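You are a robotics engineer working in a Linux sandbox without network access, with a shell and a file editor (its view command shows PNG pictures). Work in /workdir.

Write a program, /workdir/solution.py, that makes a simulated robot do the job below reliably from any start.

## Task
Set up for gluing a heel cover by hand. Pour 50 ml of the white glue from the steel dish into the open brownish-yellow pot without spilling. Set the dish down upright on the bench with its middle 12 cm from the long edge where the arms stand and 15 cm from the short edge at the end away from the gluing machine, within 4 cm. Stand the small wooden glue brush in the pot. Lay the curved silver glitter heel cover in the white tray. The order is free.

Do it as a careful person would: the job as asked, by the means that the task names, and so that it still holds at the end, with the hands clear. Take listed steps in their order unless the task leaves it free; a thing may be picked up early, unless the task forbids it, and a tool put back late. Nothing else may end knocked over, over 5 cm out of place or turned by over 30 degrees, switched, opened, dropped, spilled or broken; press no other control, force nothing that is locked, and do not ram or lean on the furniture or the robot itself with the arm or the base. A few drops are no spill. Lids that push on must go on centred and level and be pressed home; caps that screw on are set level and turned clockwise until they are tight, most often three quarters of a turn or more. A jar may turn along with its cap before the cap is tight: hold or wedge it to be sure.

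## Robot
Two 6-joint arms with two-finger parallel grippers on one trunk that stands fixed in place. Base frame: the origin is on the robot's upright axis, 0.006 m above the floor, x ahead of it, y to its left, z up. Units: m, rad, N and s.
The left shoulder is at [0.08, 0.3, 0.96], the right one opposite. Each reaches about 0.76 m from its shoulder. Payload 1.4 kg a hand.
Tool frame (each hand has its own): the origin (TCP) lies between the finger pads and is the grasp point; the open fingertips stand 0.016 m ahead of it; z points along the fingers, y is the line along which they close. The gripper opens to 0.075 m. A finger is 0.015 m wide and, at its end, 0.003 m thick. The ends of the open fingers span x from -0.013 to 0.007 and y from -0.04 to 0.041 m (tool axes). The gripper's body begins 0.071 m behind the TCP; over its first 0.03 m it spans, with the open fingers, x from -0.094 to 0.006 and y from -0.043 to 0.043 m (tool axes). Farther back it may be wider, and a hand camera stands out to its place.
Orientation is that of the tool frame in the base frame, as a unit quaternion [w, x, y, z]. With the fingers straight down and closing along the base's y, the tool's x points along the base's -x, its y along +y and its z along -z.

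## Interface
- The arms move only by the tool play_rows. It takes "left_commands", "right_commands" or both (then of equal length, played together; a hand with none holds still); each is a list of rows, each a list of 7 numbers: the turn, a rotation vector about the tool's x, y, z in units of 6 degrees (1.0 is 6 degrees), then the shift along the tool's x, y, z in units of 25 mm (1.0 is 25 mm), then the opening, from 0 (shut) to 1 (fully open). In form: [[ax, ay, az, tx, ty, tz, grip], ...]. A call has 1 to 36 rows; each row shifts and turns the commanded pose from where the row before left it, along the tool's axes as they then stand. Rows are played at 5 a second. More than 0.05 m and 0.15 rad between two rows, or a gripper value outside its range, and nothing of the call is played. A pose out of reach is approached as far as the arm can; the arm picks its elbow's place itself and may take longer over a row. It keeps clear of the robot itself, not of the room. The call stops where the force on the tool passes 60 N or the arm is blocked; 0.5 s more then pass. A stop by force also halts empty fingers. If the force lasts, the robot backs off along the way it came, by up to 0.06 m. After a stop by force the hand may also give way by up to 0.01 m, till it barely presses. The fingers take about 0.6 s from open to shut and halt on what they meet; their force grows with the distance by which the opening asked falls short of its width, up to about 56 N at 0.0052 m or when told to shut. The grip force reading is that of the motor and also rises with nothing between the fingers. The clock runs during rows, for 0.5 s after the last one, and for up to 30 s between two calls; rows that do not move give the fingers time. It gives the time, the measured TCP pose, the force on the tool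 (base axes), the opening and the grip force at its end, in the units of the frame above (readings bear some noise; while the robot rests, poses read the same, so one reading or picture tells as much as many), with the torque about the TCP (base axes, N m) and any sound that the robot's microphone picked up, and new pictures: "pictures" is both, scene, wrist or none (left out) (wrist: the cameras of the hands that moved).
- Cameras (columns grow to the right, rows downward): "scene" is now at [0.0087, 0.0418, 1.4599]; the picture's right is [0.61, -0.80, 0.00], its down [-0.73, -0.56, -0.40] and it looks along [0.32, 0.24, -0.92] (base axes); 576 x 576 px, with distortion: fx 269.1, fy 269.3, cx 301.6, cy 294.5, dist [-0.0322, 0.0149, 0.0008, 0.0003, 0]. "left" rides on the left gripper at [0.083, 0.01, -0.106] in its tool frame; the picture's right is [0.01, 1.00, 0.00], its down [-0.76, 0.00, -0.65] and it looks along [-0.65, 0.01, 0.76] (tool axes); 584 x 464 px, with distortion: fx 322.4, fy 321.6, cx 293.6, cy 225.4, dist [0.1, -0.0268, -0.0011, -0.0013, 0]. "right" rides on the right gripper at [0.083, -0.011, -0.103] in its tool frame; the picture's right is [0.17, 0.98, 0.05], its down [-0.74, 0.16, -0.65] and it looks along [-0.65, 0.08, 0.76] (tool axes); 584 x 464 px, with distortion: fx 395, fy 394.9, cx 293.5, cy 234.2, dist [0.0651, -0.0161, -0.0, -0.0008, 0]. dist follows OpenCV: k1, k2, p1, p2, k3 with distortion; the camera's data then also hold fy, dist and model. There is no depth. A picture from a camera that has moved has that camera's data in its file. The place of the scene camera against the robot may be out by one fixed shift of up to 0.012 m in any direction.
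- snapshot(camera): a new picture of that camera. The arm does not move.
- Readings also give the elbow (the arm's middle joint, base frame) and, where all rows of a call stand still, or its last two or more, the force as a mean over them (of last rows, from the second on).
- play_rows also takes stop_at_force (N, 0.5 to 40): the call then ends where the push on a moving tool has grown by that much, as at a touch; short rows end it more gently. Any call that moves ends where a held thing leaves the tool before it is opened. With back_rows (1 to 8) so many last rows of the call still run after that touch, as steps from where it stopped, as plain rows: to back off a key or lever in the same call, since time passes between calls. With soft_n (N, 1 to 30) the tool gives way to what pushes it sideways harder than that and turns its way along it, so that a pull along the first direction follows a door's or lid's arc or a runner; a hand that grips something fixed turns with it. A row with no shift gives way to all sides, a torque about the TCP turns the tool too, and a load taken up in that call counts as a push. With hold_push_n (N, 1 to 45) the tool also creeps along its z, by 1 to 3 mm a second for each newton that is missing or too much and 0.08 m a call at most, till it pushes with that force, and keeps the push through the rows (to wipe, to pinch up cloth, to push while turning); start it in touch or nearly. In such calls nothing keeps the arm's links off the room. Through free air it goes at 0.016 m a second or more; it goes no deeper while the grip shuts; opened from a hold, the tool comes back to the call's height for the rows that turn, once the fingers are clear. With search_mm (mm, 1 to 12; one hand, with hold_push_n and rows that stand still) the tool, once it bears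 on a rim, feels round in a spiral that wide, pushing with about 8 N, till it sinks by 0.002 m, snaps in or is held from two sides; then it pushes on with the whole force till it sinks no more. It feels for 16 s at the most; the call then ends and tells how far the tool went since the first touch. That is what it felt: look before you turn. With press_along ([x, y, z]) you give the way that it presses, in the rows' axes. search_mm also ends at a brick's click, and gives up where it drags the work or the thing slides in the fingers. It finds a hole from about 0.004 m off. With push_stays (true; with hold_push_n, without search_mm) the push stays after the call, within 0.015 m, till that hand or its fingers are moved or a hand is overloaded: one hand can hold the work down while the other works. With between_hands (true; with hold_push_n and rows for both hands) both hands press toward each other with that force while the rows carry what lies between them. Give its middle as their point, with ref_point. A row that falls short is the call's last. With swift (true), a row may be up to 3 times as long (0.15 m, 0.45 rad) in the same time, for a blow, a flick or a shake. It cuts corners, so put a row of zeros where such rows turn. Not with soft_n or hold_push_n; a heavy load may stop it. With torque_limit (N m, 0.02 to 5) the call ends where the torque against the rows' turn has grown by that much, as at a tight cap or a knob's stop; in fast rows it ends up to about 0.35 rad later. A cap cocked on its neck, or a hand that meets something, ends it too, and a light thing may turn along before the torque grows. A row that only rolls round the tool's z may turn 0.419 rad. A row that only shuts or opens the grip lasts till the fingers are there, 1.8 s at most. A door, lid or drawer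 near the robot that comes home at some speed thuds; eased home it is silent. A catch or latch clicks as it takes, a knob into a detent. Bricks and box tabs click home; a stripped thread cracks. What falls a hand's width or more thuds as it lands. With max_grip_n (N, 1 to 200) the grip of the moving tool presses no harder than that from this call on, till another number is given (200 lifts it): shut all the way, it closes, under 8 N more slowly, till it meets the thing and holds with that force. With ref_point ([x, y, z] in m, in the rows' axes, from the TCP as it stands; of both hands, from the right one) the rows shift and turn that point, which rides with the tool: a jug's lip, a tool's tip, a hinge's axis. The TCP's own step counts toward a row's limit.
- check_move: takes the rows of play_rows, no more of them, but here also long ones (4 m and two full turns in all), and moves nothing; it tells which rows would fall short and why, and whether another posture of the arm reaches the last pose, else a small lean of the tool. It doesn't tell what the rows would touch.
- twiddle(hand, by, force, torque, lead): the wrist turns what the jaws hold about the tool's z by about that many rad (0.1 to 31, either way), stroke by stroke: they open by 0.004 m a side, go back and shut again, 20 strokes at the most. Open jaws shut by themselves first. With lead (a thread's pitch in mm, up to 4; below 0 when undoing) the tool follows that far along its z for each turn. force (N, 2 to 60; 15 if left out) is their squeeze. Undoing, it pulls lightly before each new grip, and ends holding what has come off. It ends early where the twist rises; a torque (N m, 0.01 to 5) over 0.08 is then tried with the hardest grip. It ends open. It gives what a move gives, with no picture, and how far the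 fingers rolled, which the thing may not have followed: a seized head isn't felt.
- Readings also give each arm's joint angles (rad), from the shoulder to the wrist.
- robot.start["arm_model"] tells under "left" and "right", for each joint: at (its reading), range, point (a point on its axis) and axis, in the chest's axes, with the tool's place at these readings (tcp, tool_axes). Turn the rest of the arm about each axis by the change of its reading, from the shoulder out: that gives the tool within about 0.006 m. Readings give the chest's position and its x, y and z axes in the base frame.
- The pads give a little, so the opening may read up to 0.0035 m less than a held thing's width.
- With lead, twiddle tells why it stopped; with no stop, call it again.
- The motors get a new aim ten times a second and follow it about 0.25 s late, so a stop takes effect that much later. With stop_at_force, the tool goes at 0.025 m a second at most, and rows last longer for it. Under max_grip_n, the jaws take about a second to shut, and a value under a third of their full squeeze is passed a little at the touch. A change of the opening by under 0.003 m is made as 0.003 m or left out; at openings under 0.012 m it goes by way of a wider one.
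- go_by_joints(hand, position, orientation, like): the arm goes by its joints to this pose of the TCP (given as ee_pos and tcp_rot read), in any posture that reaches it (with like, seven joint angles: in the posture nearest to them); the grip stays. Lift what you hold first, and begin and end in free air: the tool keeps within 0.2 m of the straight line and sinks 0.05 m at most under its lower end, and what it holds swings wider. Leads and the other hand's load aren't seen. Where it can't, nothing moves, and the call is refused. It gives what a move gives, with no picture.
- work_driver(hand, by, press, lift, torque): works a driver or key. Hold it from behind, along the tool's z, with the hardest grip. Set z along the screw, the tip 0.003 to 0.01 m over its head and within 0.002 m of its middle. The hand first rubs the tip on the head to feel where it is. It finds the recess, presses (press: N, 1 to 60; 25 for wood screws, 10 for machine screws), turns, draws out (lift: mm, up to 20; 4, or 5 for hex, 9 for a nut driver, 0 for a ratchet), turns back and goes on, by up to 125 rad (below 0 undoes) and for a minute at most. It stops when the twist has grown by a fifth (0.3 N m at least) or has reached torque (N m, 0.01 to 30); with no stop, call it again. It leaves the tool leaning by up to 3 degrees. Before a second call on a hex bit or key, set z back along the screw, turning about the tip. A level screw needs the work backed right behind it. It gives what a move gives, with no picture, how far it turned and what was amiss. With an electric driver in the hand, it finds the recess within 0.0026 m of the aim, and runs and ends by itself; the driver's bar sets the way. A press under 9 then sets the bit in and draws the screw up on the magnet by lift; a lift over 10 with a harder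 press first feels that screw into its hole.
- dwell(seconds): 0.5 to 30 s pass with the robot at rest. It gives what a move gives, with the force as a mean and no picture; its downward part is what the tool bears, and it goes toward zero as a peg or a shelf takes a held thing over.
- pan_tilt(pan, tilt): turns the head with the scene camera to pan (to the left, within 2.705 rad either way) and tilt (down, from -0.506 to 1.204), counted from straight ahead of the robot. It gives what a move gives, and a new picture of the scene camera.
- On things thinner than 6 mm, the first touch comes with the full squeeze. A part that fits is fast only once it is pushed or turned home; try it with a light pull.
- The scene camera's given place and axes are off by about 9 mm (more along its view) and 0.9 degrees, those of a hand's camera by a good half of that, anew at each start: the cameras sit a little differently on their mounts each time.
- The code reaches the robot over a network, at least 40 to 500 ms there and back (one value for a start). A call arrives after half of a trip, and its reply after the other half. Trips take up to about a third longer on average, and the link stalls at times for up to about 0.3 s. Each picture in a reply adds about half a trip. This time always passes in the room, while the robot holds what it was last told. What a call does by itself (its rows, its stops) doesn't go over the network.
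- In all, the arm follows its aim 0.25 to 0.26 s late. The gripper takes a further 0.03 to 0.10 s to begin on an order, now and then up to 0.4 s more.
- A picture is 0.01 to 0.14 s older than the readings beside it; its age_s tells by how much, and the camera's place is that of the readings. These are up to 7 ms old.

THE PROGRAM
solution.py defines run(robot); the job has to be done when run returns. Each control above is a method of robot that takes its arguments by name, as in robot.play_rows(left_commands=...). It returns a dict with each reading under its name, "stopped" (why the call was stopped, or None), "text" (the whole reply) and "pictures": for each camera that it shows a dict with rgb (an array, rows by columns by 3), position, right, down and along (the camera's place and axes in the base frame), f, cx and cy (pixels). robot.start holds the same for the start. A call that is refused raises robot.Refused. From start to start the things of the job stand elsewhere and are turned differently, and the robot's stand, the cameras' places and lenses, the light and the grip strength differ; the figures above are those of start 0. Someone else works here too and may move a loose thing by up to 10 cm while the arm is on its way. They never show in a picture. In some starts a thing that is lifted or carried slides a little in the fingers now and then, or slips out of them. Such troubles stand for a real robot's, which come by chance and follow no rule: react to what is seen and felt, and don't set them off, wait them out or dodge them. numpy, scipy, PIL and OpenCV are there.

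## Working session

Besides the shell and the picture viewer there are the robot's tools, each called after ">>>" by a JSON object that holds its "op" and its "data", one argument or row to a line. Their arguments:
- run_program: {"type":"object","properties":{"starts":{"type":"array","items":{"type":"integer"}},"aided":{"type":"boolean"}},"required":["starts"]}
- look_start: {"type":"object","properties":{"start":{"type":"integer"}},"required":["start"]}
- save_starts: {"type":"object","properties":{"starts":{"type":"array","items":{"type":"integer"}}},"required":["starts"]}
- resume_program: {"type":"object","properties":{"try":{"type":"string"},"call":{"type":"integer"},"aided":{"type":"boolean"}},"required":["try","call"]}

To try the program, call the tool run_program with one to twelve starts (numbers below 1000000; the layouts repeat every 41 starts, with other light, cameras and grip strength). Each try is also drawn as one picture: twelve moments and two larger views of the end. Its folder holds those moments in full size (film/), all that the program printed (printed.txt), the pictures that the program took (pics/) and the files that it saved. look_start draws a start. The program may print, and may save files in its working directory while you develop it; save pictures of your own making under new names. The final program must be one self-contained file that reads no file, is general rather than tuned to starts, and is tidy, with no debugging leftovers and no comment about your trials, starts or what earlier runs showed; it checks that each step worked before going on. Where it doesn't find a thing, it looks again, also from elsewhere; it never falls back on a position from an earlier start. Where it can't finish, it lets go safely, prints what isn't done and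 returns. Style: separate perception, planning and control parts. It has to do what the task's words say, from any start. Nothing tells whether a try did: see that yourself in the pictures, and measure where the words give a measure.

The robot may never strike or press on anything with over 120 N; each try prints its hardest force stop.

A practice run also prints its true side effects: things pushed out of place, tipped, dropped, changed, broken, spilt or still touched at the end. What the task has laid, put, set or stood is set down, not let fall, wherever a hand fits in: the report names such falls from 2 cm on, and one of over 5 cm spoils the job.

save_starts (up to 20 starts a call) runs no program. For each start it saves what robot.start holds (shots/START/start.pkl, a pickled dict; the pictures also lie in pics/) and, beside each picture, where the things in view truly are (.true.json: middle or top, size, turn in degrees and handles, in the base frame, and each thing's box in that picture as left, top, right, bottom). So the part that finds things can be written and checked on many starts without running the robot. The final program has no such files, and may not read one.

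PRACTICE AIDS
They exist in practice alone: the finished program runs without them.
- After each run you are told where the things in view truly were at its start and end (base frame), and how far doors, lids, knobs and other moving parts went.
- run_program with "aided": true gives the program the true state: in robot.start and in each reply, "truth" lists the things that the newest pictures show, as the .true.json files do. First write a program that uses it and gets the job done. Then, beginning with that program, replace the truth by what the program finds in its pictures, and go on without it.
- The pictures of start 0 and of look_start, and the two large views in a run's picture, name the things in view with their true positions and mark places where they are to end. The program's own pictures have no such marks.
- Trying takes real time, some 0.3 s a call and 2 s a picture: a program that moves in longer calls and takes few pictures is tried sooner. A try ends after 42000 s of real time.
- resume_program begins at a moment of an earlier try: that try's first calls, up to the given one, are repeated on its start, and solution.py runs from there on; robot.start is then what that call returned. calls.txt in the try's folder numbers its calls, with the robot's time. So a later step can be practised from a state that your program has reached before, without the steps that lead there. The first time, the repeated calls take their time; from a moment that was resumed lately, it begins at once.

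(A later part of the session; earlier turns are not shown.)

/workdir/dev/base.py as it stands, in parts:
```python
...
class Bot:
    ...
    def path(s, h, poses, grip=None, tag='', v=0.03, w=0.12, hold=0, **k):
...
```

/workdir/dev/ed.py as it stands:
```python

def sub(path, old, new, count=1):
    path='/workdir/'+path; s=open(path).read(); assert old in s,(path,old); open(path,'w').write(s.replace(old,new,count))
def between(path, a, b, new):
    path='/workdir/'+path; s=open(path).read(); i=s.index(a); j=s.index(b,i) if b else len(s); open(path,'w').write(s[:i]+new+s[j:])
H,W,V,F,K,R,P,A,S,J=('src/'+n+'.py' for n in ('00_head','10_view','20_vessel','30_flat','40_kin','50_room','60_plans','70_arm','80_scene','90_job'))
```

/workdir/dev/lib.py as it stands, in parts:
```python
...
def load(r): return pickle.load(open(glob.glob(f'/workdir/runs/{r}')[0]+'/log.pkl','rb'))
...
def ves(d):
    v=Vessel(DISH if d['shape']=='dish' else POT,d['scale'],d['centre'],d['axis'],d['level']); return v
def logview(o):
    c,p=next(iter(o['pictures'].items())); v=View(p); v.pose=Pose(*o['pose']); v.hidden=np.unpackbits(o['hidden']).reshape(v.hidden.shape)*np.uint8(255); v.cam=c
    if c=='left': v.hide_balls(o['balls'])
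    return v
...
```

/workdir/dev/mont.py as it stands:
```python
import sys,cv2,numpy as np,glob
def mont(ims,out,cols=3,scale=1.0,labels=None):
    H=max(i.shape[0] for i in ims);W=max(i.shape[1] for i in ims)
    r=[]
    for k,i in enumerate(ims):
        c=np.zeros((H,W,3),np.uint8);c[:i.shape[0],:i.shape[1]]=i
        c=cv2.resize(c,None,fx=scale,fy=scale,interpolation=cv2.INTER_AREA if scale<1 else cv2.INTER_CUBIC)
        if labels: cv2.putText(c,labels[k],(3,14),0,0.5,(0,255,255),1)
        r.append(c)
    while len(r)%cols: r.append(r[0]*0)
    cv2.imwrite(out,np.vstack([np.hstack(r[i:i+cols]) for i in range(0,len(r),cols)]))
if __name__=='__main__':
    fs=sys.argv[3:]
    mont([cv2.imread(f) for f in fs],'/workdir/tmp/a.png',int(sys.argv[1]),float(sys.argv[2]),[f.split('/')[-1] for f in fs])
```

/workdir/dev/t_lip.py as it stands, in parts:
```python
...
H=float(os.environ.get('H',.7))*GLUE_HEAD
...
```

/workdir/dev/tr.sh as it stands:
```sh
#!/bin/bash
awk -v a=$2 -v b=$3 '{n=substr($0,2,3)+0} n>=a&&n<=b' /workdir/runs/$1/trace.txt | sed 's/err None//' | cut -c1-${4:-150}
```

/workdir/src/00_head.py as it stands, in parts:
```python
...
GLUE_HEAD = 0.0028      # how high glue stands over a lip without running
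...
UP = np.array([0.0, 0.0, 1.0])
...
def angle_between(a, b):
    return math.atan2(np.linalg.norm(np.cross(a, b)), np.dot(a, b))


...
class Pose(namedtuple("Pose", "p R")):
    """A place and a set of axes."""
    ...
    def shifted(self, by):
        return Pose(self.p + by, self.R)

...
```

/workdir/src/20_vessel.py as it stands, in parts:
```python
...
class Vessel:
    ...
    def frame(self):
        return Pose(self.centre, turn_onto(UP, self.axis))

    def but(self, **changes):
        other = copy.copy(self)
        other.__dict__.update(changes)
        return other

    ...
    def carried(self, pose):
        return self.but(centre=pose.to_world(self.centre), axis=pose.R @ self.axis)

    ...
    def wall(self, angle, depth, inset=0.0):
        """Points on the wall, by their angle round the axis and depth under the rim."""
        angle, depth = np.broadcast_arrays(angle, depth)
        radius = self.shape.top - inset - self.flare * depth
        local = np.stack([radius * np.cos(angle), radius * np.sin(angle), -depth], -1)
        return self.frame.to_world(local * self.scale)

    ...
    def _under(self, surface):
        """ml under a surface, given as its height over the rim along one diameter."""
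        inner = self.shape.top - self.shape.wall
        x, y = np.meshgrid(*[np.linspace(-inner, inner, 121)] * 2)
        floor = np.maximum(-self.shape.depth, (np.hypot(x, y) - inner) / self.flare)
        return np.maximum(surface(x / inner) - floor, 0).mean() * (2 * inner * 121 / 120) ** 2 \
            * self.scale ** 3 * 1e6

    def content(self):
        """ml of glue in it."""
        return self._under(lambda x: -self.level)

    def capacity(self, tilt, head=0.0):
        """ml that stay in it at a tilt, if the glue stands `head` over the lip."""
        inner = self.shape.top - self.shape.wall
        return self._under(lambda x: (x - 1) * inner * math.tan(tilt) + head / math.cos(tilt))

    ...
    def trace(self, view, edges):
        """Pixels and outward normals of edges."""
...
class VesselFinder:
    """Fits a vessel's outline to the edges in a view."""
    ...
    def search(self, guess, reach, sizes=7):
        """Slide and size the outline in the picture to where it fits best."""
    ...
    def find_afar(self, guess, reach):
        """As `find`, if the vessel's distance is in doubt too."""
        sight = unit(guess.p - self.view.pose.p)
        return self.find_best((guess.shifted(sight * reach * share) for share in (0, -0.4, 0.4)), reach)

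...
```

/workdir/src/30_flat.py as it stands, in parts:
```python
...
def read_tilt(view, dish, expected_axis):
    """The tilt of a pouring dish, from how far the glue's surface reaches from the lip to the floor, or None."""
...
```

```bash
cd /workdir/dev; cat > t_close.py <<'EOF'
from lib import *
for r in sorted(glob.glob(f'/workdir/runs/{sys.argv[1]}*')):
    L=load(r.split('/')[-1]); s=''
    for i,(_,o) in enumerate(L):
        if i and 'shut_gently' in o['stack'] and o['control']=='play_rows':
            a=round(o['args']['right_commands'][-1][6]*75,1)
            if a>20: s+=f'\n  [{i}]'
            if a<12: s+=f" {a:g}:{o['right_grip_width']*1000:.1f}/{o['right_finger_force']:.0f}"+'~'*(o['clock']-L[i-1][1]['last']['clock']>4)+'!'*bool(o['stopped'])
    print(r[-4:],s)
EOF
OMP_NUM_THREADS=1 python t_close.py 035; ./tr.sh 035_start1937 80 110 150; echo; ./tr.sh 035_start2038 60 150 150 | grep -v 'd 0.1'
```

```text
1003 
  [101] 9:8.1/0 9:8.1/0 8:8.1/0 7:8.1/0 6:6.4/0 5:6.4/0 4:5.5/12 3:5.5/20 2:5.3/24 1:5.1/50 0:5.1/50 0:5.1/50
1100 
  [99] 9:9.6/0 9:9.6/0 8:9.6/0 7:7.3/0 6:7.3/0 5:5.3/5!
  [133] 9:9.6/0 9:9.6/0 8:9.6/0 7:6.6/0 6:5.9/0 5:4.6/48 4:5.0/12 3:5.0/22 2:5.0/33 1:4.6/58 0:4.6/57 0:4.6/57
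1233 
  [89] 9:8.7/0 9:8.7/0 8:8.7/0 7:8.7/0 6:6.0/4 5:5.0/52!
  [125] 9:9.3/0 9:9.3/0 8:9.3/0 7:6.2/1 6:6.2/0~ 5:5.1/51!
  [163] 9:8.7/0 9:8.7/0 8:8.7/0 7:8.7/0 6:5.9/3 5:5.1/54!
  [198] 9:8.3/0 9:8.3/0 8:8.3/0 7:8.3/0 6:6.1/1 5:5.0/51 4:5.4/8 3:5.3/17 2:5.2/29 1:4.9/58 0:4.9/58 0:4.9/58
1358 
  [82] 9:8.6/0 9:8.6/0 8:8.6/0 7:8.6/0 6:6.8/0 5:6.8/0 4:5.7/47 3:5.5/18 2:5.2/28 1:4.9/56 0:4.9/57 0:4.9/56
1499 
  [77] 9:9.5/0 9:9.5/0 8:9.5/0 7:5.9/0 6:5.9/0 5:5.9/0 4:5.6/10 3:5.3/18 2:5.3/28 1:4.9/58 0:4.9/58 0:4.9/58
1573 
  [94] 9:8.8/0 9:8.8/0 8:8.8/0 7:7.7/0 6:7.7/0 5:5.1/56!
  [126] 9:9.2/0 9:9.2/0 8:9.2/0 7:6.6/1 6:6.8/0 5:6.8/0 4:5.3/13 3:5.3/19 2:5.1/29 1:4.8/59 0:4.8/60 0:4.8/59
1640 
  [81] 9:9.1/0 9:9.1/0 8:9.1/0 7:6.0/0 6:6.0/0 5:6.0/0 4:5.0/6 3:4.8/12 2:4.8/22 1:4.6/56 0:4.6/56 0:4.6/56
1733 
  [87] 9:8.4/0 9:8.4/0 8:8.4/0 7:8.4/0 6:5.7/0 5:5.7/0 4:5.7/0 3:4.9/10 2:4.3/18 1:4.1/56 0:4.1/56 0:4.1/56
1829 
  [77] 9:8.9/0 9:8.9/0 8:8.9/0 7:7.8/0 6:7.8/0 5:4.9/50!
  [112] 9:8.9/0 9:8.9/0 8:8.9/0 7:6.2/0 6:5.9/0 5:5.9/0 4:3.8/53!
  [143] 9:8.9/0 9:8.9/0 8:8.9/0 7:8.9/0 6:5.4/0 5:5.4/0 4:5.4/0 3:4.3/9 2:4.3/15 1:3.8/53 0:3.5/53 0:3.5/53
1937 
  [87] 9:9.5/0 9:9.5/0 8:9.5/0 7:6.6/0 6:6.6/0 5:6.6/0 4:4.4/57 3:4.6/14 2:4.4/22 1:4.2/57 0:4.2/57 0:4.2/57
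  [134] 9:9.0/0 9:9.0/0 8:9.0/0 7:7.9/0 6:5.7/0 5:5.7/0 4:5.7/0 3:4.2/8 2:4.0/22 1:3.5/57 0:3.5/57 0:3.5/57
2038 
  [85] 9:8.4/0 9:8.4/0 8:8.4/0 7:8.4/0 6:5.4/3 5:5.4/3 4:5.1/8 3:4.8/17 2:4.8/22 1:4.5/59 0:4.5/58 0:4.5/59
  [173] 9:9.9/1 9:9.9/0 8:7.5/0 7:7.5/0 6:7.5/0 5:4.8/1 4:3.6/58 3:4.2/9 2:4.2/17 1:3.6/59 0:3.6/59 0:3.6/59
  [240] 9:8.1/0 9:8.1/0 8:8.1/0 7:8.1/0 6:6.3/0 5:5.1/6 4:5.1/6 3:4.8/17 2:4.8/23 1:4.2/59 0:4.2/60 0:4.2/59
2139 
  [80] 9:8.9/0 9:8.9/0 8:8.9/0 7:7.4/0 6:7.4/0 5:4.6/1 4:4.3/1 3:3.1/60!
  [116] 9:9.4/0 9:9.4/0 8:9.4/0 7:7.2/0 6:7.2/0 5:4.8/0 4:4.8/0 3:4.8/0 2:3.4/59 1:3.1/60 0:3.1/59 0:3.1/59
[ 81  160.1] note dish [ 0.626 -0.238  0.754] d 0.19 sup 0.97 lev 21.8 ml 82.4 shore 0.51  [ 0.5 -1.2]
[ 84  164.8] note dish [ 0.626 -0.238  0.753] d 0.18 sup 0.88 lev 21.8 ml 82.4 shore 0.42  [ 0.6 -1.1]
[ 91  175.3] set_grip None right lag [ 3.5 -0.   2.3] z 39.7 Fz 0.8 M -0.01 g 9.5 0.2
[101  188.5] set_grip None right lag [ 2.5 -0.   2. ] z 39.4 Fz 1.7 M -0.02 g 4.2 56.9
[105  193.5] hold 15.9 axis [1.2 0.2] g 4.2 trim [10.7  2.5 19.4] lag [-0.3  0.1  1.1]
[107  199.0] !! play Trouble the right arm stopped: stopped in row 9 (right hand): the held thing left the tool; the commanded pose is now the measure
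[107  199.0] RECOVER Trouble('the right arm stopped: stopped in row 9 (right hand): the held thing left the tool; the commanded pose is now the measur
[107  199.0] ===== pouring 50 ml of glue into the pot
[110  209.4] note dish [ 0.573 -0.276  0.752] d 0.21 sup 0.97 lev 29.4 ml 43.5 shore 0.98  [-0.2  0.4]

[ 61  111.9] set_grip None right lag [-2.1  0.7  3. ] z 28.2 Fz 0.9 M 0.02 g 48.3 0.1
[ 64  118.0] note tray [0.194 0.088 0.743] d 0.33 yaw -40  0.96/0.60 0.96/0.60  
[ 64  118.0] cover share 0.51
[ 64  118.0] ===== pouring 50 ml of glue into the pot
[ 66  125.1] note dish [ 0.607 -0.138  0.733] d 0.22 sup 0.95 lev 24.1 ml 77.0 shore 0.77  [-1.9  0.6]
[ 68  130.3] note pot [ 0.431 -0.094  0.765] d 0.24 sup 0.91  [-0.2  3.6]
[ 71  139.0] note pot [ 0.419 -0.11   0.77 ] d 0.44 sup 0.99  [-0.7 -1.7]
[ 71  139.0] watch offset [12.7 16.1 -4.8] cam [[1.7, -0.0, -3.2]]
[ 71  139.0] plan_dish (1.27, 20, False) 1.6s
[ 89  163.2] set_grip None right lag [-1.6 -0.2 -4.9] z 19.9 Fz 1.1 M -0.03 g 8.4 0.1
[ 99  172.8] set_grip None right lag [-1.  -0.4 -4.7] z 20.1 Fz 1.4 M -0.02 g 4.5 59.1
[102  175.9] hold 28.1 axis [ 1.4 -1.7] g 4.5 trim [ 7.7  2.6 13.7] lag [0.8 0.2 3.9]
[104  178.7] hold 28.1 axis [1.2 0.3] g 4.5 trim [2.7 0.9 4.8] lag [-2.  -0.8 -0.9]
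[109  185.7] hold 28.1 axis [1.8 1.2] g 4.5 trim [4.6 3.4 9.8] lag [-1.4 -0.1 -1.5]
[112  190.6] aim off [-8.6 12.4  8. ] tilt [21.1 20.3  0.   0. ] lag [0.2 0.5 0.7] sup 0.83
[115  194.0] aim off [-10.   10.8  13. ] tilt [21.1 20.4  0.   0. ] lag [-0.3 -0.4  1.4] sup 0.72
[117  201.4] aim off [-10.   10.8  13. ] tilt [36.6 35.5  0.   0. ] lag [ 0.1  0.5 -0.8] sup 0.50
[119  206.0] aim off [-10.   10.8  13. ] tilt [41.6 40.5  0.   0. ] lag [-0.1  0.9 -0.4] sup 0.53
[121  210.2] aim off [-10.   10.8  13. ] tilt [45.8 45.1  0.   0. ] lag [2.1 1.7 1.9] sup 0.56
[123  213.9] aim off [-10.   10.8  13. ] tilt [48.  47.3  0.   0. ] lag [1.6 2.  1.2] sup 0.57
[125  219.4] aim off [-10.   10.8  13. ] tilt [49.8 49.   0.   0. ] lag [2.4 1.3 0.8] None
[125  219.4] poured 50.0
[129  232.8] hold 24.6 axis [ 4.1 -8.2] g 3.0 trim [3.6 3.5 6.9] lag [2.4 1.7 9.7]
[139  245.6] touch_down True right lag [ 1.1 -0.5  4.7] z 23.3 Fz 2.1 M -0.07 g 3.0 58.2
[143  249.8] set_grip None right lag [ 1.5 -0.3  5.1] z 23.7 Fz 0.5 M 0.05 g 27.9 0.1
[148  262.1] note dish [ 0.667 -0.258  0.741] d 0.2 sup 0.98 lev 30.8 ml 40.0 shore 0.81  [-1.5  3.1]
[148  262.1] poured stock 39.0
[148  262.1] !! do Trouble only about 39 ml are in the pot
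[148  262.1] RECOVER Trouble('only about 39 ml are in the pot')
[149  264.2] ===== pouring 50 ml of glue into the pot
```

```bash
cd /workdir/dev; cat > t_y.py <<'EOF'
import glob,re
first=[]
for f in sorted(glob.glob('/workdir/runs/0[123]*/trace.txt')):
    seq=[]; H=[]; lev=None
    for l in open(f):
        m=re.search(r'lev (\S+)',l)
        if m and not H: lev=m[1]
        if 'plan_dish' in l: seq.append('|')
        m=re.search(r'\] hold (\S+) .* g (\S+)',l)
        if m: seq.append(f'{m[1]}({m[2]})'); H.append(float(m[1]))
        if 'RECOVER' in l and H and ('left the' in l or 'slid' in l or 'not in the hand' in l): seq.append('DROP' if 'slid' not in l else 'slid')
        if 'standing the' in l: break
    if H: first.append(round(H[0]-float(lev),1))
    s=' '.join(seq)
    if H and (max(H)-min(H)>2.5 or 'DROP' in s or 'slid' in s): print(f.split('/')[3],lev,s)
print(sorted(first))
EOF
python t_y.py;  ./tr.sh 035_start2038 150 275 150 | grep -v 'd 0.1' | grep -v set_grip
```

```text
016_start10 20.9 | 31.3(5.0) 25.1(5.0) 29.3(5.0) 29.5(4.8)
016_start19 21.4 | 26.2(3.5) 27.0(3.5) 22.4(3.2) 11.0(2.4) 5.3(2.1)
016_start25 24.3 | 6.7(2.5) slid 4.7(2.5) | 25.8(2.9) 25.6(2.9) 25.6(2.9) 24.7(2.5)
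018_start44 22.3 | 24.6(4.7) 23.0(4.7) 22.4(4.7) 26.7(4.7)
018_start7 24.8 | 23.3(3.1) 22.3(3.1) 23.8(3.1) 19.3(2.4)
019_start16 22.5 | 23.0(5.5) 24.1(5.5) 22.7(5.5) 20.8(5.5) 21.6(5.5) 23.6(5.5) | 33.1(5.1) 35.8(5.1)
019_start29 22.4 | 26.9(5.2) 26.2(5.2) 29.5(5.2) 27.3(4.9)
019_start44 22.3 | | | 23.3(4.7) 22.3(4.7) 21.3(4.7) 25.2(4.7)
019_start7 24.9 | 27.3(5.3) 27.7(5.0) 25.9(5.0) 24.6(4.9) | 20.0(5.5) 18.9(5.5) | 31.1(5.5) 31.6(4.8) | 30.4(4.5) 32.5(4.5)
020_start23 25.3 | 22.4(4.8) 22.4(4.8) 22.4(4.8) 22.4(4.8) | 24.5(4.8) 24.5(4.8) 24.5(4.8) 24.5(4.8) | 24.4(4.8) 24.4(4.8) 24.4(4.8) 24.4(4.8) | 28.0(5.2) 28.0(5.2) 28.0(5.2) 28.0(5.2) | 23.6(3.7) 23.6(3.7) 23.6(3.7) 23.6(3.7) | 28.6(4.8) 28.6(4.8) 28.6(4.8) 28.6(4.8)
020_start28 22.4 | 18.2(4.2) 18.2(4.2) 18.2(4.2) 18.2(4.2) | -0.9(4.6) slid -0.9(4.6) | 20.4(4.6) 20.4(4.6) 20.4(4.5) 20.4(4.3)
022_start1 22.1 | 17.8(4.0) DROP | 20.4(4.6) DROP | 19.1(4.3) 19.1(4.3) 19.1(4.3) 19.1(2.6)
022_start32 21.6 | 22.2(4.9) 9.3(2.8) 9.3(2.8) 9.3(2.5)
023_start15 22.9 | 22.6(4.6) 22.6(4.6) 22.6(4.6) 22.6(4.3) | 22.5(3.6) 22.5(3.6) 22.5(3.6) 22.5(3.6) | 28.6(4.8) 28.6(4.6) 28.6(4.6) 24.0(4.1)
024_start38 21.5 | 18.0(4.1) 18.0(3.9) 18.0(3.9) 18.0(3.9) | 27.0(4.6) 27.0(4.6) 27.0(4.6) 27.0(4.6)
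025_start42 23.6 | 18.1(4.4) 18.1(4.4) 13.9(4.2) 7.2(3.4)
025_start45 22.6 | 23.4(3.4) 23.4(3.4) 15.9(2.5) 14.7(2.3)
025_start72 24.5 | 31.2(4.3) 31.2(4.3) 28.1(4.3) 25.4(4.0)
027_start101 24.3 | 24.8(3.9) 20.4(2.9)
033_start160 22.4 | 26.3(6.2) 26.3(6.2) 26.3(6.2) 23.0(5.7)
035_start1233 22.8 | | | | 24.0(4.9) 24.0(4.9) 24.0(4.9) 19.4(4.1)
035_start1733 23.4 | 21.0(4.1) 21.0(4.1) 19.8(3.2) 18.3(2.7)
035_start1937 21.8 | 15.9(4.2) DROP | 24.1(3.5) 24.1(3.5) 24.1(3.5) 22.7(3.1)
035_start2038 23.3 | 28.1(4.5) 28.1(4.5) 28.1(4.5) 24.6(3.0) | 28.5(3.6) 28.5(3.6) 26.6(3.6) 25.6(3.3) | 24.4(4.2) 16.8(4.2) 15.8(3.6) 15.8(3.6)
[-17.6, -7.0, -6.9, -5.9, -5.8, -5.5, -5.5, -4.8, -4.7, -4.3, -4.2, -4.2, -4.1, -4.1, -3.9, -3.5, -3.5, -3.3, -3.2, -3.2, -3.2, -3.2, -3.2, -2.9, -2.6, -2.6, -2.6, -2.5, -2.4, -2.4, -2.3, -2.2, -2.1, -2.1, -1.9, -1.7, -1.5, -1.5, -1.5, -1.4, -1.3, -1.2, -1.2, -1.1, -0.9, -0.7, -0.4, -0.3, -0.1, 0.1, 0.1, 0.5, 0.5, 0.5, 0.5, 0.6, 0.6, 0.6, 0.8, 0.8, 1.0, 1.0, 1.2, 1.2, 2.3, 2.4, 3.5, 3.9, 4.5, 4.8, 4.8, 5.3, 5.9, 6.7, 10.4]
[151  265.7] note dish [ 0.667 -0.257  0.738] d 0.2 sup 0.93 lev 30.8 ml 40.4 shore 0.83  [-1.8  3.2]
[151  265.7] poured stock 39.0
[153  269.0] note pot [ 0.43  -0.093  0.767] d 0.23 sup 0.71  [-1.   3.8]
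[156  278.4] note pot [ 0.434 -0.098  0.767] d 0.44 sup 0.84  [-0.6 -0.9]
[156  278.4] watch offset [ 9.4 21.3 -4.8] cam [[1.7, -0.0, -3.2], [1.5, -0.3, -3.4]]
[156  278.4] plan_dish (1.22, 20, False) 1.6s
[190  318.7] hold 28.5 axis [-0.7 -0.4] g 3.6 trim [ 8.5 -0.6 15.3] lag [ 1.4 -0.1  4. ]
[192  321.5] hold 28.5 axis [0.7 0.1] g 3.6 trim [ 3.  -0.2  5.3] lag [-0.7  1.3  4.8]
[195  328.1] hold 26.6 axis [0.9 1.4] g 3.6 trim [0.  3.3 6.8] lag [ 1.1 -0.7  0.6]
[198  334.4] aim off [0. 0. 0.] tilt [32.4 31.6  0.   0. ] lag [-1.5  1.1  0.4] None
[199  340.7] !! do Trouble the dish doesn't show beside the pot
[199  340.7] RECOVER Trouble("the dish doesn't show beside the pot")
[202  347.2] hold 25.6 axis [ 1.  -3.7] g 3.3 trim [2.2 2.6 6.5] lag [ 0.2  2.3 10.4]
[210  357.2] touch_down True right lag [ 0.4 -0.5  4.8] z 22.6 Fz 0.4 M -0.05 g 3.3 58.9
[216  364.8] ===== pouring 50 ml of glue into the pot
[219  374.0] note dish [ 0.662 -0.259  0.74 ] d 0.21 sup 0.98 lev 31.0 ml 39.3 shore 0.85  [-1.6  3.1]
[219  374.0] poured stock 39.0
[221  377.2] note pot [ 0.431 -0.093  0.767] d 0.23 sup 0.72  [-0.5  3.8]
[224  386.7] note pot [ 0.428 -0.087  0.766] d 0.44 sup 0.80  [-1.  -1.8]
[224  386.7] watch offset [12.2 14.9 -3.8] cam [[1.7, -0.0, -3.2], [1.5, -0.3, -3.4], [1.3, -0.2, -3.0]]
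[224  386.7] plan_dish (1.3, 26, False) 1.7s
[257  424.7] hold 24.4 axis [-0.4 -0.2] g 4.2 trim [ 8.5 -0.2 15.7] lag [ 0.2 -0.4  0.1]
[259  427.8] hold 16.8 axis [0.2 2.9] g 4.2 trim [ 6.  -0.1 11. ] lag [ 3.4  0.  11.8]
[262  435.9] hold 15.8 axis [-2.2  0.3] g 3.6 trim [0.6 2.6 2.3] lag [ 1.  -0.2 -0.8]
[266  443.1] aim off [-11.8  11.4   8.6] tilt [32.9 30.9  0.   0. ] lag [ 0.4 -0.6  0.6] sup 0.70
[269  446.5] aim off [-8.9  7.7  2.1] tilt [32.9 30.8  0.   0. ] lag [0.9 0.5 0.9] sup 0.96
[271  453.7] aim off [-7.7  7.   0.6] tilt [48.7 46.5 49.   1.5] lag [-0.3 -0.3 -1.1] sup 0.86
[273  458.1] aim off [-6.7  6.3 -0.9] tilt [49.  46.9 49.7  2.3] lag [-0.6 -0.2  0.7] sup 0.82
[273  458.1] poured 50.0
```

```bash
cd /workdir/dev; cat t_aim.py | head -20; OMP_NUM_THREADS=1 python t_aim.py 035_start2038:112 035_start2038:115 035_start2038:117 035_start2038:125 035_start2038:198 035_start2038:266 035_start2038:269 035_start2038:273
```

```text
from lib import *
ims=[]
for a in sys.argv[1:]:
    r,i=a.split(':'); L=load(r); o=L[int(i)][1]; v=logview(o); d=ves(o['in_hand']).carried(Pose(*o['tools']['right'])).but(level=None)
    t=time.process_time(); f=VesselFinder(v).find_afar(d,0.045); print(a,f and (f.support,mm(f.p-d.p)),time.process_time()-t)
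    im=draw(v,[f],k=2)
    poly(im,v,d.wall(np.linspace(0,6.3,40),0.),(0,0,255))
    h=cv2.resize(v.hidden,None,fx=2,fy=2)>0; im[h]=(im[h]*.6).astype(np.uint8)
    c=v.project(d.p)*2; ims.append(cv2.getRectSubPix(im,(560,560),tuple(map(float,c.round()))))
cv2.imwrite('/workdir/tmp/a.png',np.hstack(ims))
035_start2038:112 (np.float64(0.8367346938775511), array([  8.6, -12.2,  -7.9])) 0.7023932989999999
035_start2038:115 (np.float64(0.7731958762886598), array([  9.2, -11.7, -11.3])) 0.76132128
035_start2038:117 (np.float64(0.5555555555555556), array([  4.8,   5.2, -25.3])) 1.0945667499999998
035_start2038:125 (np.float64(0.5087719298245614), array([ 14.1,  -8.6, -32.3])) 0.8841860100000001
035_start2038:198 None 0.8963265190000005
035_start2038:266 (np.float64(0.7), array([ 11.8, -11.4,  -8.6])) 0.8224411199999997
035_start2038:269 (np.float64(0.972972972972973), array([ 2.1,  1. , 13. ])) 0.6929035700000004
035_start2038:273 (np.float64(0.8090909090909091), array([-0.8, -1.7, 11.1])) 0.5401058999999995
```

View /workdir/tmp/a.png

```text
read_image /workdir/tmp/a.png failed: ret.returncode=1, ret.stderr=b'convert: the picture is 4480x560 pixels; each side may be at most 4096\n'
```

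```bash
cd /workdir/dev; python -c "
import cv2,numpy as np
a=cv2.imread('/workdir/tmp/a.png'); t=[a[70:490,k*560+70:k*560+490] for k in range(8)]; cv2.imwrite('/workdir/tmp/a.png',np.vstack([np.hstack(t[:4]),np.hstack(t[4:])]))"
```

```text
(no output)
```

View /workdir/tmp/a.png

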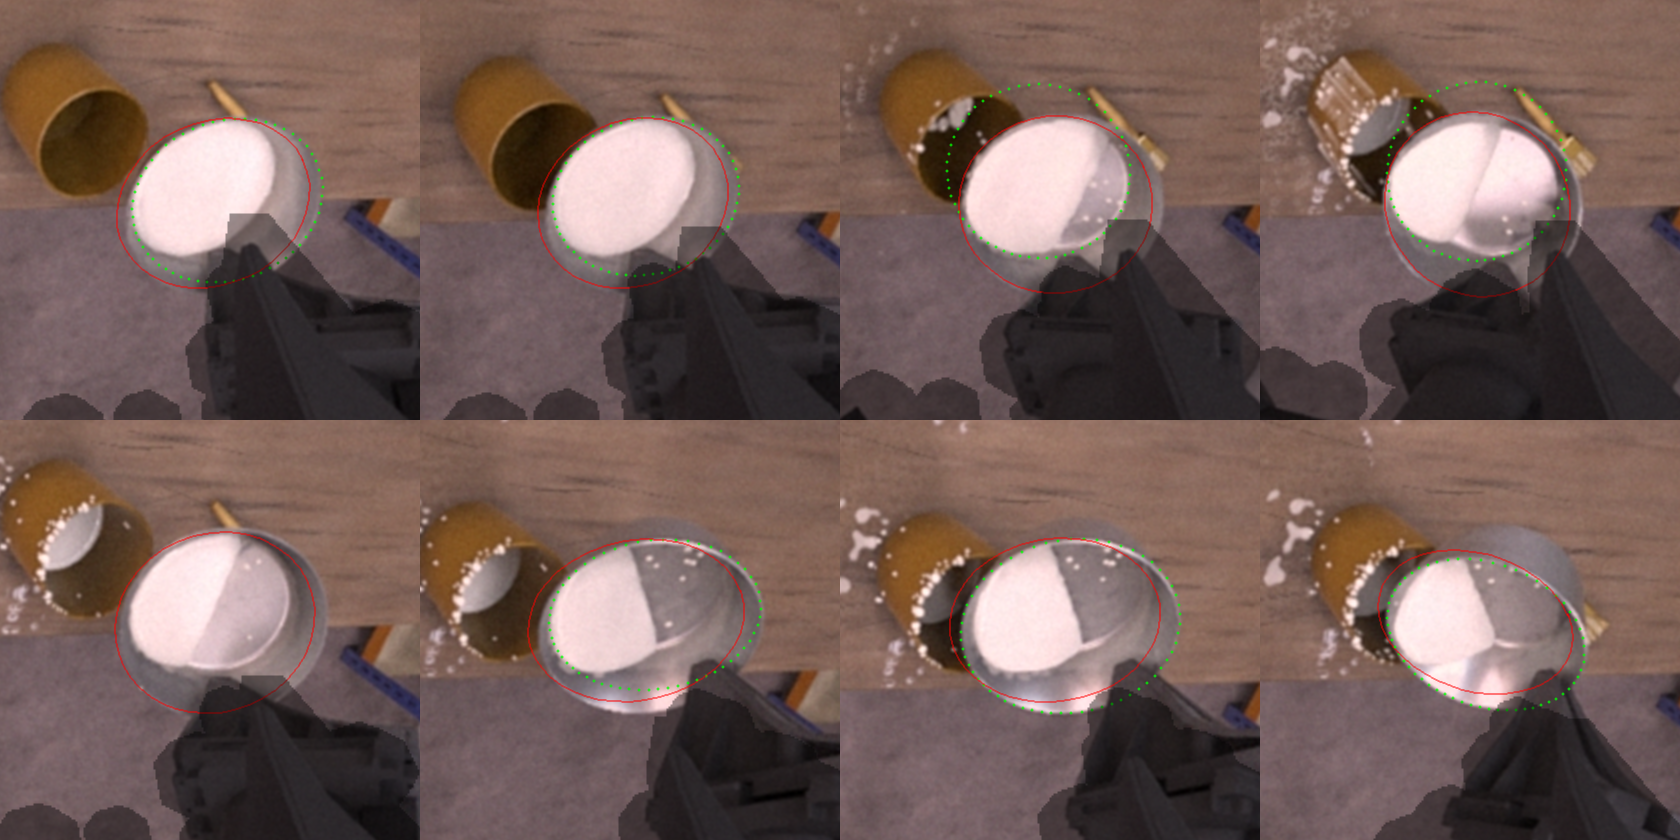

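```bash
cd /workdir; cat src/20_vessel.py; grep -n "def read_tilt" -A32 src/30_flat.py
```

```text
# ---- the dish and the pot ---------------------------------------------------
RIM, MOUTH, SIDE, GLUE = range(4)      # kinds of edge; the mouth is the rim's inner one


class Vessel:
    """An open, tapered, round vessel: the middle of its rim, its axis and its glue level."""

    def __init__(self, shape, scale, centre, axis=UP, level=None):
        self.shape, self.scale = shape, scale
        self.centre, self.axis = np.array(centre, float), unit(axis)
        self.level = level          # the glue's depth under the rim, at scale 1

    @property
    def p(self):
        return self.centre

    @property
    def foot(self):
        return self.centre - self.axis * self.height

    @property
    def radius(self):
        return self.shape.top * self.scale

    @property
    def height(self):
        return self.shape.height * self.scale

    @property
    def flare(self):
        return (self.shape.top - self.shape.foot) / self.shape.height

    @property
    def frame(self):
        return Pose(self.centre, turn_onto(UP, self.axis))

    def but(self, **changes):
        other = copy.copy(self)
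        other.__dict__.update(changes)
        return other

    def shifted(self, by):
        return self.but(centre=self.centre + by)

    def carried(self, pose):
        return self.but(centre=pose.to_world(self.centre), axis=pose.R @ self.axis)

    def rescaled(self, scale, eye):
        """The vessel of another size that looks the same from the eye."""
        return self.but(scale=scale, centre=eye + (self.centre - eye) * scale / self.scale)

    def wall(self, angle, depth, inset=0.0):
        """Points on the wall, by their angle round the axis and depth under the rim."""
        angle, depth = np.broadcast_arrays(angle, depth)
        radius = self.shape.top - inset - self.flare * depth
        local = np.stack([radius * np.cos(angle), radius * np.sin(angle), -depth], -1)
        return self.frame.to_world(local * self.scale)

    def hull(self, margin=0.0, count=16):
        angle = np.linspace(0, 2 * np.pi, count, endpoint=False)
        depth = np.array([-margin, self.shape.height / 2, self.shape.height + margin])
        return self.wall(angle[:, None], depth, -margin).reshape(-1, 3)

    def _under(self, surface):
        """ml under a surface, given as its height over the rim along one diameter."""
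        inner = self.shape.top - self.shape.wall
        x, y = np.meshgrid(*[np.linspace(-inner, inner, 121)] * 2)
        floor = np.maximum(-self.shape.depth, (np.hypot(x, y) - inner) / self.flare)
        return np.maximum(surface(x / inner) - floor, 0).mean() * (2 * inner * 121 / 120) ** 2 \
            * self.scale ** 3 * 1e6

    def content(self):
        """ml of glue in it."""
        return self._under(lambda x: -self.level)

    def capacity(self, tilt, head=0.0):
        """ml that stay in it at a tilt, if the glue stands `head` over the lip."""
        inner = self.shape.top - self.shape.wall
        return self._under(lambda x: (x - 1) * inner * math.tan(tilt) + head / math.cos(tilt))

    def edges(self, eye):
        """The edges seen from the eye: rows of kind, angle, depth and the way that the edge runs."""
        eye = self.frame.to_local(eye) / self.scale
        top, height = self.shape.top, self.shape.height
        angle = np.linspace(0, 2 * np.pi, 120, endpoint=False)
        out = np.c_[np.cos(angle), np.sin(angle)]
        facing = out @ eye[:2] - top - self.flare * eye[2]      # > 0 where the outside shows
        rows = [(RIM, a, 0, 0.01, 0) for a in (angle[facing < 0] if self.shape is POT else angle)]
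        if self.shape is POT:
            rows += [(MOUTH, a, 0, 0.01, 0) for a in angle]
        if self.shape is POT and facing.max() > 0:
            rows += [(SIDE, a, height, 0.01, 0) for a in angle[facing > 0]]
            spread = math.acos((top + self.flare * eye[2]) / np.linalg.norm(eye[:2]))
            rows += [(SIDE, bearing(eye) + s * spread, d, 0, -s * 0.0004)
                     for s in (-1, 1) for d in np.linspace(0.05, 0.95, 18) * height]
        if self.level is not None and eye[2] > 0:
            shore = out * (top - self.shape.wall - self.flare * self.level)
            through = shore + (eye[:2] - shore) * self.level / (eye[2] + self.level)
            clear = np.linalg.norm(through, axis=1) < top - 0.004
            rows += [(GLUE, a, 0, 0.01, 0) for a in angle[clear]]
        return np.array(rows)

    def trace(self, view, edges):
        """Pixels and outward normals of edges."""
        kind, angle, depth, by_angle, by_depth = edges.T
        angle, depth = np.r_[angle, angle + by_angle], np.r_[depth, depth + by_depth]
        depth = np.where(np.tile(kind == GLUE, 2), self.level or 0.0, depth)
        inset = np.tile(np.isin(kind, (MOUTH, GLUE)), 2) * self.shape.wall
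        here, ahead = np.split(view.project(self.wall(angle, depth, inset)), 2)
        along = unit(ahead - here)
        return here, np.c_[-along[:, 1], along[:, 0]]


class VesselFinder:
    """Fits a vessel's outline to the edges in a view."""

    def __init__(self, view):
        self.view = view
        self.tone = tones(blur(view.rgb, 0.6))
        self.colour = blur(view.rgb, 0.6) / 255

    def contrast(self, vessel, kind, pixels, normals, step):
        """How much the picture looks like each edge there, from 0 to 1."""
        inner = sample(self.colour, pixels - normals * step)
        outer = sample(self.colour, pixels + normals * step)
        change = inner - outer
        if vessel.shape is POT:
            rim = (change[..., 0] * 0.7 - change[..., 2]) * 2.5
        else:
            rim = np.linalg.norm(change, axis=-1) * 0.5 + abs(change[..., 0] - change[..., 2])
        mouth = np.maximum(-change[..., 0], change[..., 2])       # before shade, or before glue
        value = np.maximum(np.select([kind == GLUE, kind == MOUTH], [change.mean(-1), mouth], rim), 0)
        return value / (value + 0.05) * self.view.shows(pixels)

    def search(self, guess, reach, sizes=7):
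        """Slide and size the outline in the picture to where it fits best."""
        view, eye = self.view, self.view.pose.p
        distance = np.linalg.norm(guess.centre - eye)
        edges = guess.edges(eye)[::3]
        pixels, normals = guess.trace(view, edges)
        middle = view.project(guess.centre)
        span = reach / distance * view.lens[0, 0]
        step = max(1.5, span / 22)
        shifts = np.array(list(itertools.product(np.arange(-span, span + step, step), repeat=2)))
        best = (-1, None, None)
        for size in (np.arange(sizes) - sizes // 2) / 3 * min(0.09, reach / distance) + 1:
            moved = middle + (pixels - middle) * size + shifts[:, None]
            score = self.contrast(guess, edges[:, 0], moved, normals, step + 0.5).mean(1)
            score *= 0.5 + self.filled(guess, middle, size, shifts)
            if score.max() > best[0]:
                best = (score.max(), shifts[score.argmax()], size)
        return guess.but(centre=eye + view.rays(middle + best[1])[0] * distance / best[2])

    def filled(self, guess, middle, size, shifts):
        """The share of the outline's inside that has the vessel's colour."""
        inside = guess.wall(np.linspace(0, 2 * np.pi, 12, endpoint=False), 0.0, guess.shape.top * 0.45)
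        pixels = middle + (self.view.project(inside) - middle) * size + shifts[:, None]
        tone = sample(self.tone, pixels) - np.median(self.tone[self.view.hidden == 0], axis=0)
        if guess.shape is POT:
            return (tone[..., 2] < -0.4).mean(1)
        return ((tone[..., 0] > -0.1) & (tone[..., 2] > -0.15)).mean(1)

    def support(self, vessel):
        """The share of a vessel's unhidden edges that show about where they should."""
        vessel = self.search(vessel, 0.005, sizes=1)
        edges = vessel.edges(self.view.pose.p)
        pixels, normals = vessel.trace(self.view, edges)
        clear = self.contrast(vessel, edges[:, 0], pixels, normals, 2.0) > 0.5
        return (clear.sum() + 5) / (self.view.shows(pixels).sum() + 5)

    def find(self, guess, reach=0.03):
        """The vessel near a guess, or None."""
        if not self.view.shows(self.view.project(guess.hull())).any():
            return None
        vessel = self.search(guess, reach)
        if reach > 0.012:
            vessel = self.search(vessel, 0.008)
        size = vessel.radius / np.linalg.norm(vessel.centre - self.view.pose.p) * self.view.lens[0, 0]
        for width in np.minimum((6, 5, 4, 3, 2, 2), max(size * 0.1, 2)):
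            edges = vessel.edges(self.view.pose.p)
            pixels, normals = vessel.trace(self.view, edges)
            shown = self.view.shows(pixels)
            offsets = np.arange(-width, width + 0.01, 0.125)
            strength = self.contrast(vessel, edges[:, 0], pixels + offsets[:, None, None] * normals,
                                     normals, 1.2)
            peak = (strength * (1 - 0.15 * (offsets[:, None] / 6) ** 2)).argmax(0)
            good = shown & (strength.max(0) > 0.2) & (abs(offsets[peak]) < width - 0.2)
            if good.sum() < 30:
                return None
            seen = pixels + offsets[peak, None] * normals
            vessel, miss = self.settle(vessel, guess, edges[good], seen[good], normals[good])
        vessel.support = (miss < 1.0).sum() / max(shown.sum(), 0.6 * len(edges))
        vessel.shore = (miss < 1.0)[edges[good, 0] == GLUE].sum() / 120
        return vessel if vessel.support > 0.5 else None

    def settle(self, vessel, guess, edges, seen, normals):
        """The least-squares fit of a vessel to edge pixels, and how far it misses each."""
        axes = vessel.frame.R[:, :2]

        def changed(x):
            level = None if vessel.level is None else vessel.level + x[5] * 1e-3
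            return vessel.but(centre=vessel.centre + x[:3] * 1e-3,
                              axis=unit(vessel.axis + axes @ x[3:5] * 0.01), level=level)

        def misses(x):
            return ((changed(x).trace(self.view, edges)[0] - seen) * normals).sum(1)

        def residuals(x):
            miss = misses(x)
            return np.r_[miss / (1 + (miss / 0.7) ** 2) ** 0.375,
                         (changed(x).axis - guess.axis) / radians(6), x[5] * 0.02]

        x = least_squares(residuals, np.zeros(6), method="lm", max_nfev=100, xtol=1e-3).x
        return changed(x), abs(misses(x))

    def opening(self, vessel):
        """The tones seen through a vessel's opening, on a grid over its rim."""
        x, y = np.meshgrid(*[np.linspace(-1, 1, 48)] * 2)
        points = vessel.frame.to_world(np.stack([x, y, 0 * x], -1) * vessel.radius)
        return blur(sample(self.tone, self.view.project(points)), 1.0), np.hypot(x, y) < 0.88

    def find_level(self, vessel):
        """The depth at which the glue's edge shows best on the wall."""
        levels = np.arange(0.3, 1.0, 0.01) * vessel.shape.depth
        scores = []
        for level in levels:
            trial = vessel.but(level=level)
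            edges = trial.edges(self.view.pose.p)
            edges = edges[edges[:, 0] == GLUE]
            if len(edges) < 8:
                scores.append(0)
                continue
            pixels, normals = trial.trace(self.view, edges)
            scores.append(self.contrast(trial, edges[:, 0], pixels, normals, 1.5).sum() / (len(edges) + 20))
        return levels[np.argmax(scores)]

    def find_filled(self, guess, reach=0.03):
        """As `find`, for a vessel whose glue level is not known."""
        found = []
        for level in {guess.level, None}:
            vessel = self.find(guess.but(level=level), reach)
            if vessel is not None:
                found.append(self.find(vessel.but(level=self.find_level(vessel)), 0.003))
        found = [v for v in found if v is not None and v.shore > 0.12]
        return max(found, key=lambda v: v.support, default=None)

    def find_again(self, known):
        """An upright vessel near its known place; its level is read anew if the view is steep enough."""
        sight = unit(self.view.pose.p - known.p)
        if sight[2] > 0.6:
            return self.find(known) if known.level is None else self.find_filled(known)
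        # In a flat view the outline depends much on the camera's height and roll.
        found = self.find_best(known.shifted(UP * rise).but(axis=turn(sight * FLAT * roll) @ UP)
                               for rise in (0, -0.014, 0.014) for roll in (0, -0.07, 0.07))
        return found and found.but(level=known.level)

    def find_best(self, guesses, reach=0.03):
        """As `find`, from several guesses."""
        found = []
        for guess in guesses:
            vessel = self.find(guess, reach)
            if vessel and np.linalg.norm(vessel.p - guess.p) < 1.5 * reach:
                found.append(vessel)
                if vessel.support > 0.85:
                    break
        return max(found, key=lambda v: v.support, default=None)

    def find_afar(self, guess, reach):
        """As `find`, if the vessel's distance is in doubt too."""
        sight = unit(guess.p - self.view.pose.p)
        return self.find_best((guess.shifted(sight * reach * share) for share in (0, -0.4, 0.4)), reach)

    def find_held(self, dish, pinch, across):
        """A dish whose wall is pinched at a point, as it has slid and turned about it."""
        sight = self.view.pose.p - dish.p
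        along = unit(np.cross(dish.axis, across))
        axes = np.c_[np.cross(along, across), along, across]
        edges = np.array([(MOUTH, angle, 0, 0.01, 0) for angle in np.arange(60) * math.pi / 30])
        # Seen edge on, the far side of the rim would only count the near side again.
        near = (dish.wall(edges[:, 1], 0.0) - dish.p) @ sight > dish.radius ** 2
        weight = np.where(near, 1.0, np.clip(unit(sight) @ dish.axis * 5 - 0.4, 0, 1))

        def moved(x):
            spin = turn(axes[:, 1:] @ x[3:] * 0.02)
            return dish.but(centre=pinch + spin @ (dish.p - pinch) + axes @ x[:3] * 1e-3, axis=spin @ dish.axis)

        def misfit(x, step):
            contrast = self.contrast(dish, np.full(60, RIM), *moved(x).trace(self.view, edges), step)
            return np.square(x) @ [5e-5, 2e-4, 8e-4, 1e-3, 5e-4] - (weight * contrast).mean()

        def refined(x):
            for step in (5, 2):
                x = minimize(misfit, x, (step,), method="Nelder-Mead",
                             options=dict(initial_simplex=x + np.eye(6, 5) * step / 2, xatol=0.2, fatol=0.003)).x
            return x

        inward = np.sign((pinch - dish.p) @ across)
        trials = [np.array([slide, -swing, 0.4 * swing * inward, 0, pivot])
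                  for slide, swing, pivot in itertools.product(range(-6, 25, 2), (0, 5, 10), range(-8, 9, 2))]
        trials = [np.zeros(5)] + sorted(trials, key=lambda x: misfit(x, 6))[:4]
        best = min(map(refined, trials), key=lambda x: misfit(x, 2))
        return moved(best) if misfit(best, 3) < misfit(np.zeros(5), 3) - 0.05 else dish


201:def read_tilt(view, dish, expected_axis):
202-    """The tilt of a pouring dish, from how far the glue's surface reaches from the lip to the floor, or None."""
203-    lip = dish.p + unit(np.cross(np.cross(UP, dish.axis), dish.axis)) * (DISH.top - DISH.wall) * dish.scale
204-    depth = DISH.depth * dish.scale
205-    tilts = angle_between(expected_axis, UP) + np.radians([15, -4])     # it can sag in the fingers, but hardly rise
206-    span = depth / np.sin(np.maximum(tilts, radians(25))) + GLUE_CREEP
207-    clear, width = max(find_shore(view, Pose(lip, turn_z(bearing(-expected_axis) + skew)), span)
208-                       for skew in np.arange(-4, 5) * 0.05)
209-    return math.asin(min(depth / (width - GLUE_CREEP), 1)) if clear > 0.009 else None
210-
211-
212-def find_bench(view):
213-    """The bench, from the corner of its white mat and its own edges, or None."""
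214-    chart = Chart(view, Pose(UP * BENCH_HEIGHT, np.eye(3)), (0.1, 1.5), (-0.8, 0.7), 0.005)
215-    usual, bright = np.percentile(chart.tone[chart.shown, 0], [40, 97])
216-    white = np.clip(((chart.tone[..., 0] - usual) / (bright - usual) - 0.3) * 2, 0, 1) * chart.shown
217-    middle = np.array([-0.2, 0.1])
218-    corner = np.array([(-0.6, 0.0), (0.0, 0.0), (0.0, 0.45)]) - middle
219-    mat = chart.match(corner, chart.slopes(white, 0.8), np.radians(np.arange(-135, 0, 1.5)),
220-                      blur(white, 12) > 0.15)
221-    if mat.score < 0.3:
222-        return None
223-    frame = mat.pose @ Pose(np.r_[-middle * mat.size - [0, STRIP_WIDTH], 0], np.eye(3))
224-    chart = Chart(view, frame, (-0.65, 0.1), (-0.1, 0.36), 0.002)
225-    front, back = (find_edge(chart, 1, y, (-0.6, -0.02))[1] for y in (0.0, STRIP_WIDTH))
226-    corner = frame.to_world([find_edge(chart, 0, 0.005, (0.02, 0.24))[1], front, 0])
227-    # A larger bench is also higher, so the strip's apparent width gives both.
228-    eye = view.pose.p[2]
229-    size = (back - front) / STRIP_WIDTH / (eye - BENCH_HEIGHT)
230-    scale = size * eye / (1 + size * BENCH_HEIGHT)
231-    return Bench(Pose(view.at_height(corner, BENCH_HEIGHT * scale), frame.R), scale)
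232-
233-
```

```bash
cd /workdir/dev; cat > e1.py <<'EOF'
from ed import *
sub(V,"""        self.level = level          # the glue's depth under the rim, at scale 1
""","""        self.level = level          # the glue's depth under the rim's middle, at scale 1
        self.plumb = UP             # square to the glue's surface, in the vessel's frame
""")
sub(V,'''    def edges(self, eye):''','''    def run_level(self):
        """The tilted vessel with its glue lying level, or as much of it as stays."""
        tilt, inner = angle_between(self.axis, UP), self.shape.top - self.shape.wall
        ml = min(self.content(), self.capacity(tilt, GLUE_HEAD))
        level = brentq(lambda depth: self._under(lambda x: x * inner * math.tan(tilt) - depth) - ml, 0, 1, xtol=1e-4)
        return self.but(level=level, plumb=UP @ self.frame.R)

    def shore_depth(self, angle):
        """How far under the rim the glue meets the wall."""
        rise = self.plumb[0] * np.cos(angle) + self.plumb[1] * np.sin(angle)
        return ((self.level or 0.0) * self.plumb[2] + (self.shape.top - self.shape.wall) * rise) \\
            / np.maximum(self.plumb[2] + self.flare * rise, 0.01)

    def edges(self, eye):''')
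sub(V,"""            shore = out * (top - self.shape.wall - self.flare * self.level)
            through = shore + (eye[:2] - shore) * self.level / (eye[2] + self.level)
            clear = np.linalg.norm(through, axis=1) < top - 0.004
""","""            depth = self.shore_depth(angle)[:, None]
            shore = out * (top - self.shape.wall - self.flare * depth)
            through = shore + (eye[:2] - shore) * depth / (eye[2] + depth)
            clear = (np.linalg.norm(through, axis=1) < top - 0.004) & (depth[:, 0] < self.shape.depth)
""")
sub(V,"self.level or 0.0, depth)","self.shore_depth(angle), depth)")
sub(J,".but(level=None)\n        view = self.work.check_pot",".run_level()\n        view = self.work.check_pot")
EOF
python e1.py; cat > t_afar.py <<'EOF'
from lib import *
import os
from multiprocessing import Pool
def one(r):
    p=f'/workdir/tmp/h_{r}.pkl'
    if not os.path.exists(p):
        L=load(r); rows=[]; k=0
        for l in open(f'/workdir/runs/{r}/trace.txt'):
            k+='plan_dish' in l
            if 'aim off' in l and 'tilt [0.' not in l: i=int(l[1:4]); rows.append((k,i,{n:L[i][1][n] for n in ('pictures','pose','hidden','balls','places','in_hand','tools')}))
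        pickle.dump(rows,open(p,'wb'))
    out=[]; seen=set(); miss={}
    for k,i,o in pickle.load(open(p,'rb')):
        v=logview(o); d=ves(o['in_hand']).carried(Pose(*o['tools']['right'])); F=VesselFinder(v); row=[r,k,i,np.degrees(angle_between(d.axis,UP))]
        for n,g in enumerate((d.but(level=None),d.run_level())):
            f=F.find_afar(g.shifted(miss.get((k,n),0)),.02 if (k,n) in miss else .045)
            if f and f.support>.65: miss.setdefault((k,n),f.p-d.p)
            t=f and read_tilt(v,f,d.axis)
            row.append(f and (f.support,f.p-d.p,t and np.degrees(t)))
        out.append(row)
    return out
if __name__=='__main__':
    runs=[r.split('/')[-2] for r in sorted(glob.glob('/workdir/runs/0[23]*/trace.txt')) if r.split('/')[-2]>'022' and 'aim off' in open(r).read()]
    with Pool(2) as p: pickle.dump(sum(p.map(one,runs,1),[]),open('/workdir/tmp/afar.pkl','wb'))
EOF
cat > t_afar2.py <<'EOF'
import pickle,numpy as np,itertools
np.set_printoptions(precision=2,suppress=True,linewidth=170)
R=pickle.load(open('/workdir/tmp/afar.pkl','rb')); E=[[],[]]; S=[[],[]]; D=[]; T=[]
for key,g in itertools.groupby(R,lambda r:tuple(r[:2])):
    g=list(g)
    for n in (0,1):
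        ok=[r for r in g if r[4+n] and r[4+n][0]>.65]; S[n]+=[r[4+n][0] if r[4+n] else 0 for r in g]
        if len(ok)>2:
            m=np.median([r[4+n][1] for r in ok],0); e=[np.linalg.norm(r[4+n][1]-m)*1e3 for r in ok]; E[n]+=e
            if max(e)>9: print('old new'.split()[n],key,np.round(e),np.array([r[4+n][0] for r in ok]))
        if len(ok)<len(g): print('old new'.split()[n],key,'missed',[r[2] for r in g if not any(r is q for q in ok)])
    D+=[(r[5][1]-r[4][1])*1e3 for r in g if r[4] and r[5]]; T+=[r[5][2]-r[4][2] for r in g if r[4] and r[5] and r[4][2] and r[5][2] and r[3]>32]
for n in (0,1): print(len(S[n]),np.percentile(E[n],[50,90,99]),np.percentile(S[n],[2,10,50]))
print(np.median(D,0),np.std(D,0),np.median(T),np.std(T))
EOF
export OMP_NUM_THREADS=1; time python t_afar.py; python t_afar2.py
```

```text
old ('022_start1', 3) [ 7. 10.  4.  0.  0.  1.  1.] [0.99 1.   0.95 0.94 0.98 0.98 0.96]
old ('022_start69', 1) [10. 10.  1.  0.  2.  3.  1.] [0.93 0.93 0.9  0.86 0.81 0.85 0.85]
old ('024_start34', 1) [9. 9. 1. 3. 3. 3. 9.] [0.88 0.89 0.81 0.75 0.71 0.72 0.78]
new ('024_start34', 1) [10.  9.  2.  3.  1.  2.  3.] [0.9  0.92 0.86 0.77 0.74 0.75 0.8 ]
new ('025_start72', 1) [4. 3. 1. 1. 8. 9. 3.] [0.95 0.97 0.91 0.95 0.85 0.84 0.82]
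old ('035_start1100', 2) [10.  9.  2.  0.  1.  4.  7.] [0.88 0.88 0.81 0.7  0.75 0.72 0.77]
new ('035_start1100', 2) [10. 11.  2.  0.  1.  4.  5.] [0.88 0.9  0.84 0.75 0.77 0.79 0.8 ]
old ('035_start2038', 1) missed [117, 119, 121, 123, 125]
new ('035_start2038', 1) [ 5.  3.  4.  2.  9. 15.] [0.9  0.94 0.85 0.85 0.87 0.73]
new ('035_start2038', 1) missed [119]
old ('035_start2038', 2) missed [198]
old ('035_start2038', 3) [24.  4.  1.  2.] [0.7  0.96 0.84 0.8 ]
399 [1.87 4.67 9.65] [0.71 0.85 0.91]
399 [1.67 4.06 9.32] [0.79 0.86 0.93]
[ 0.08 -0.19 -0.19] [1.18 1.65 4.36] 0.026023822256522777 0.5341746273151804
real	1m43.271s
user	3m8.948s
sys	0m2.307s
```

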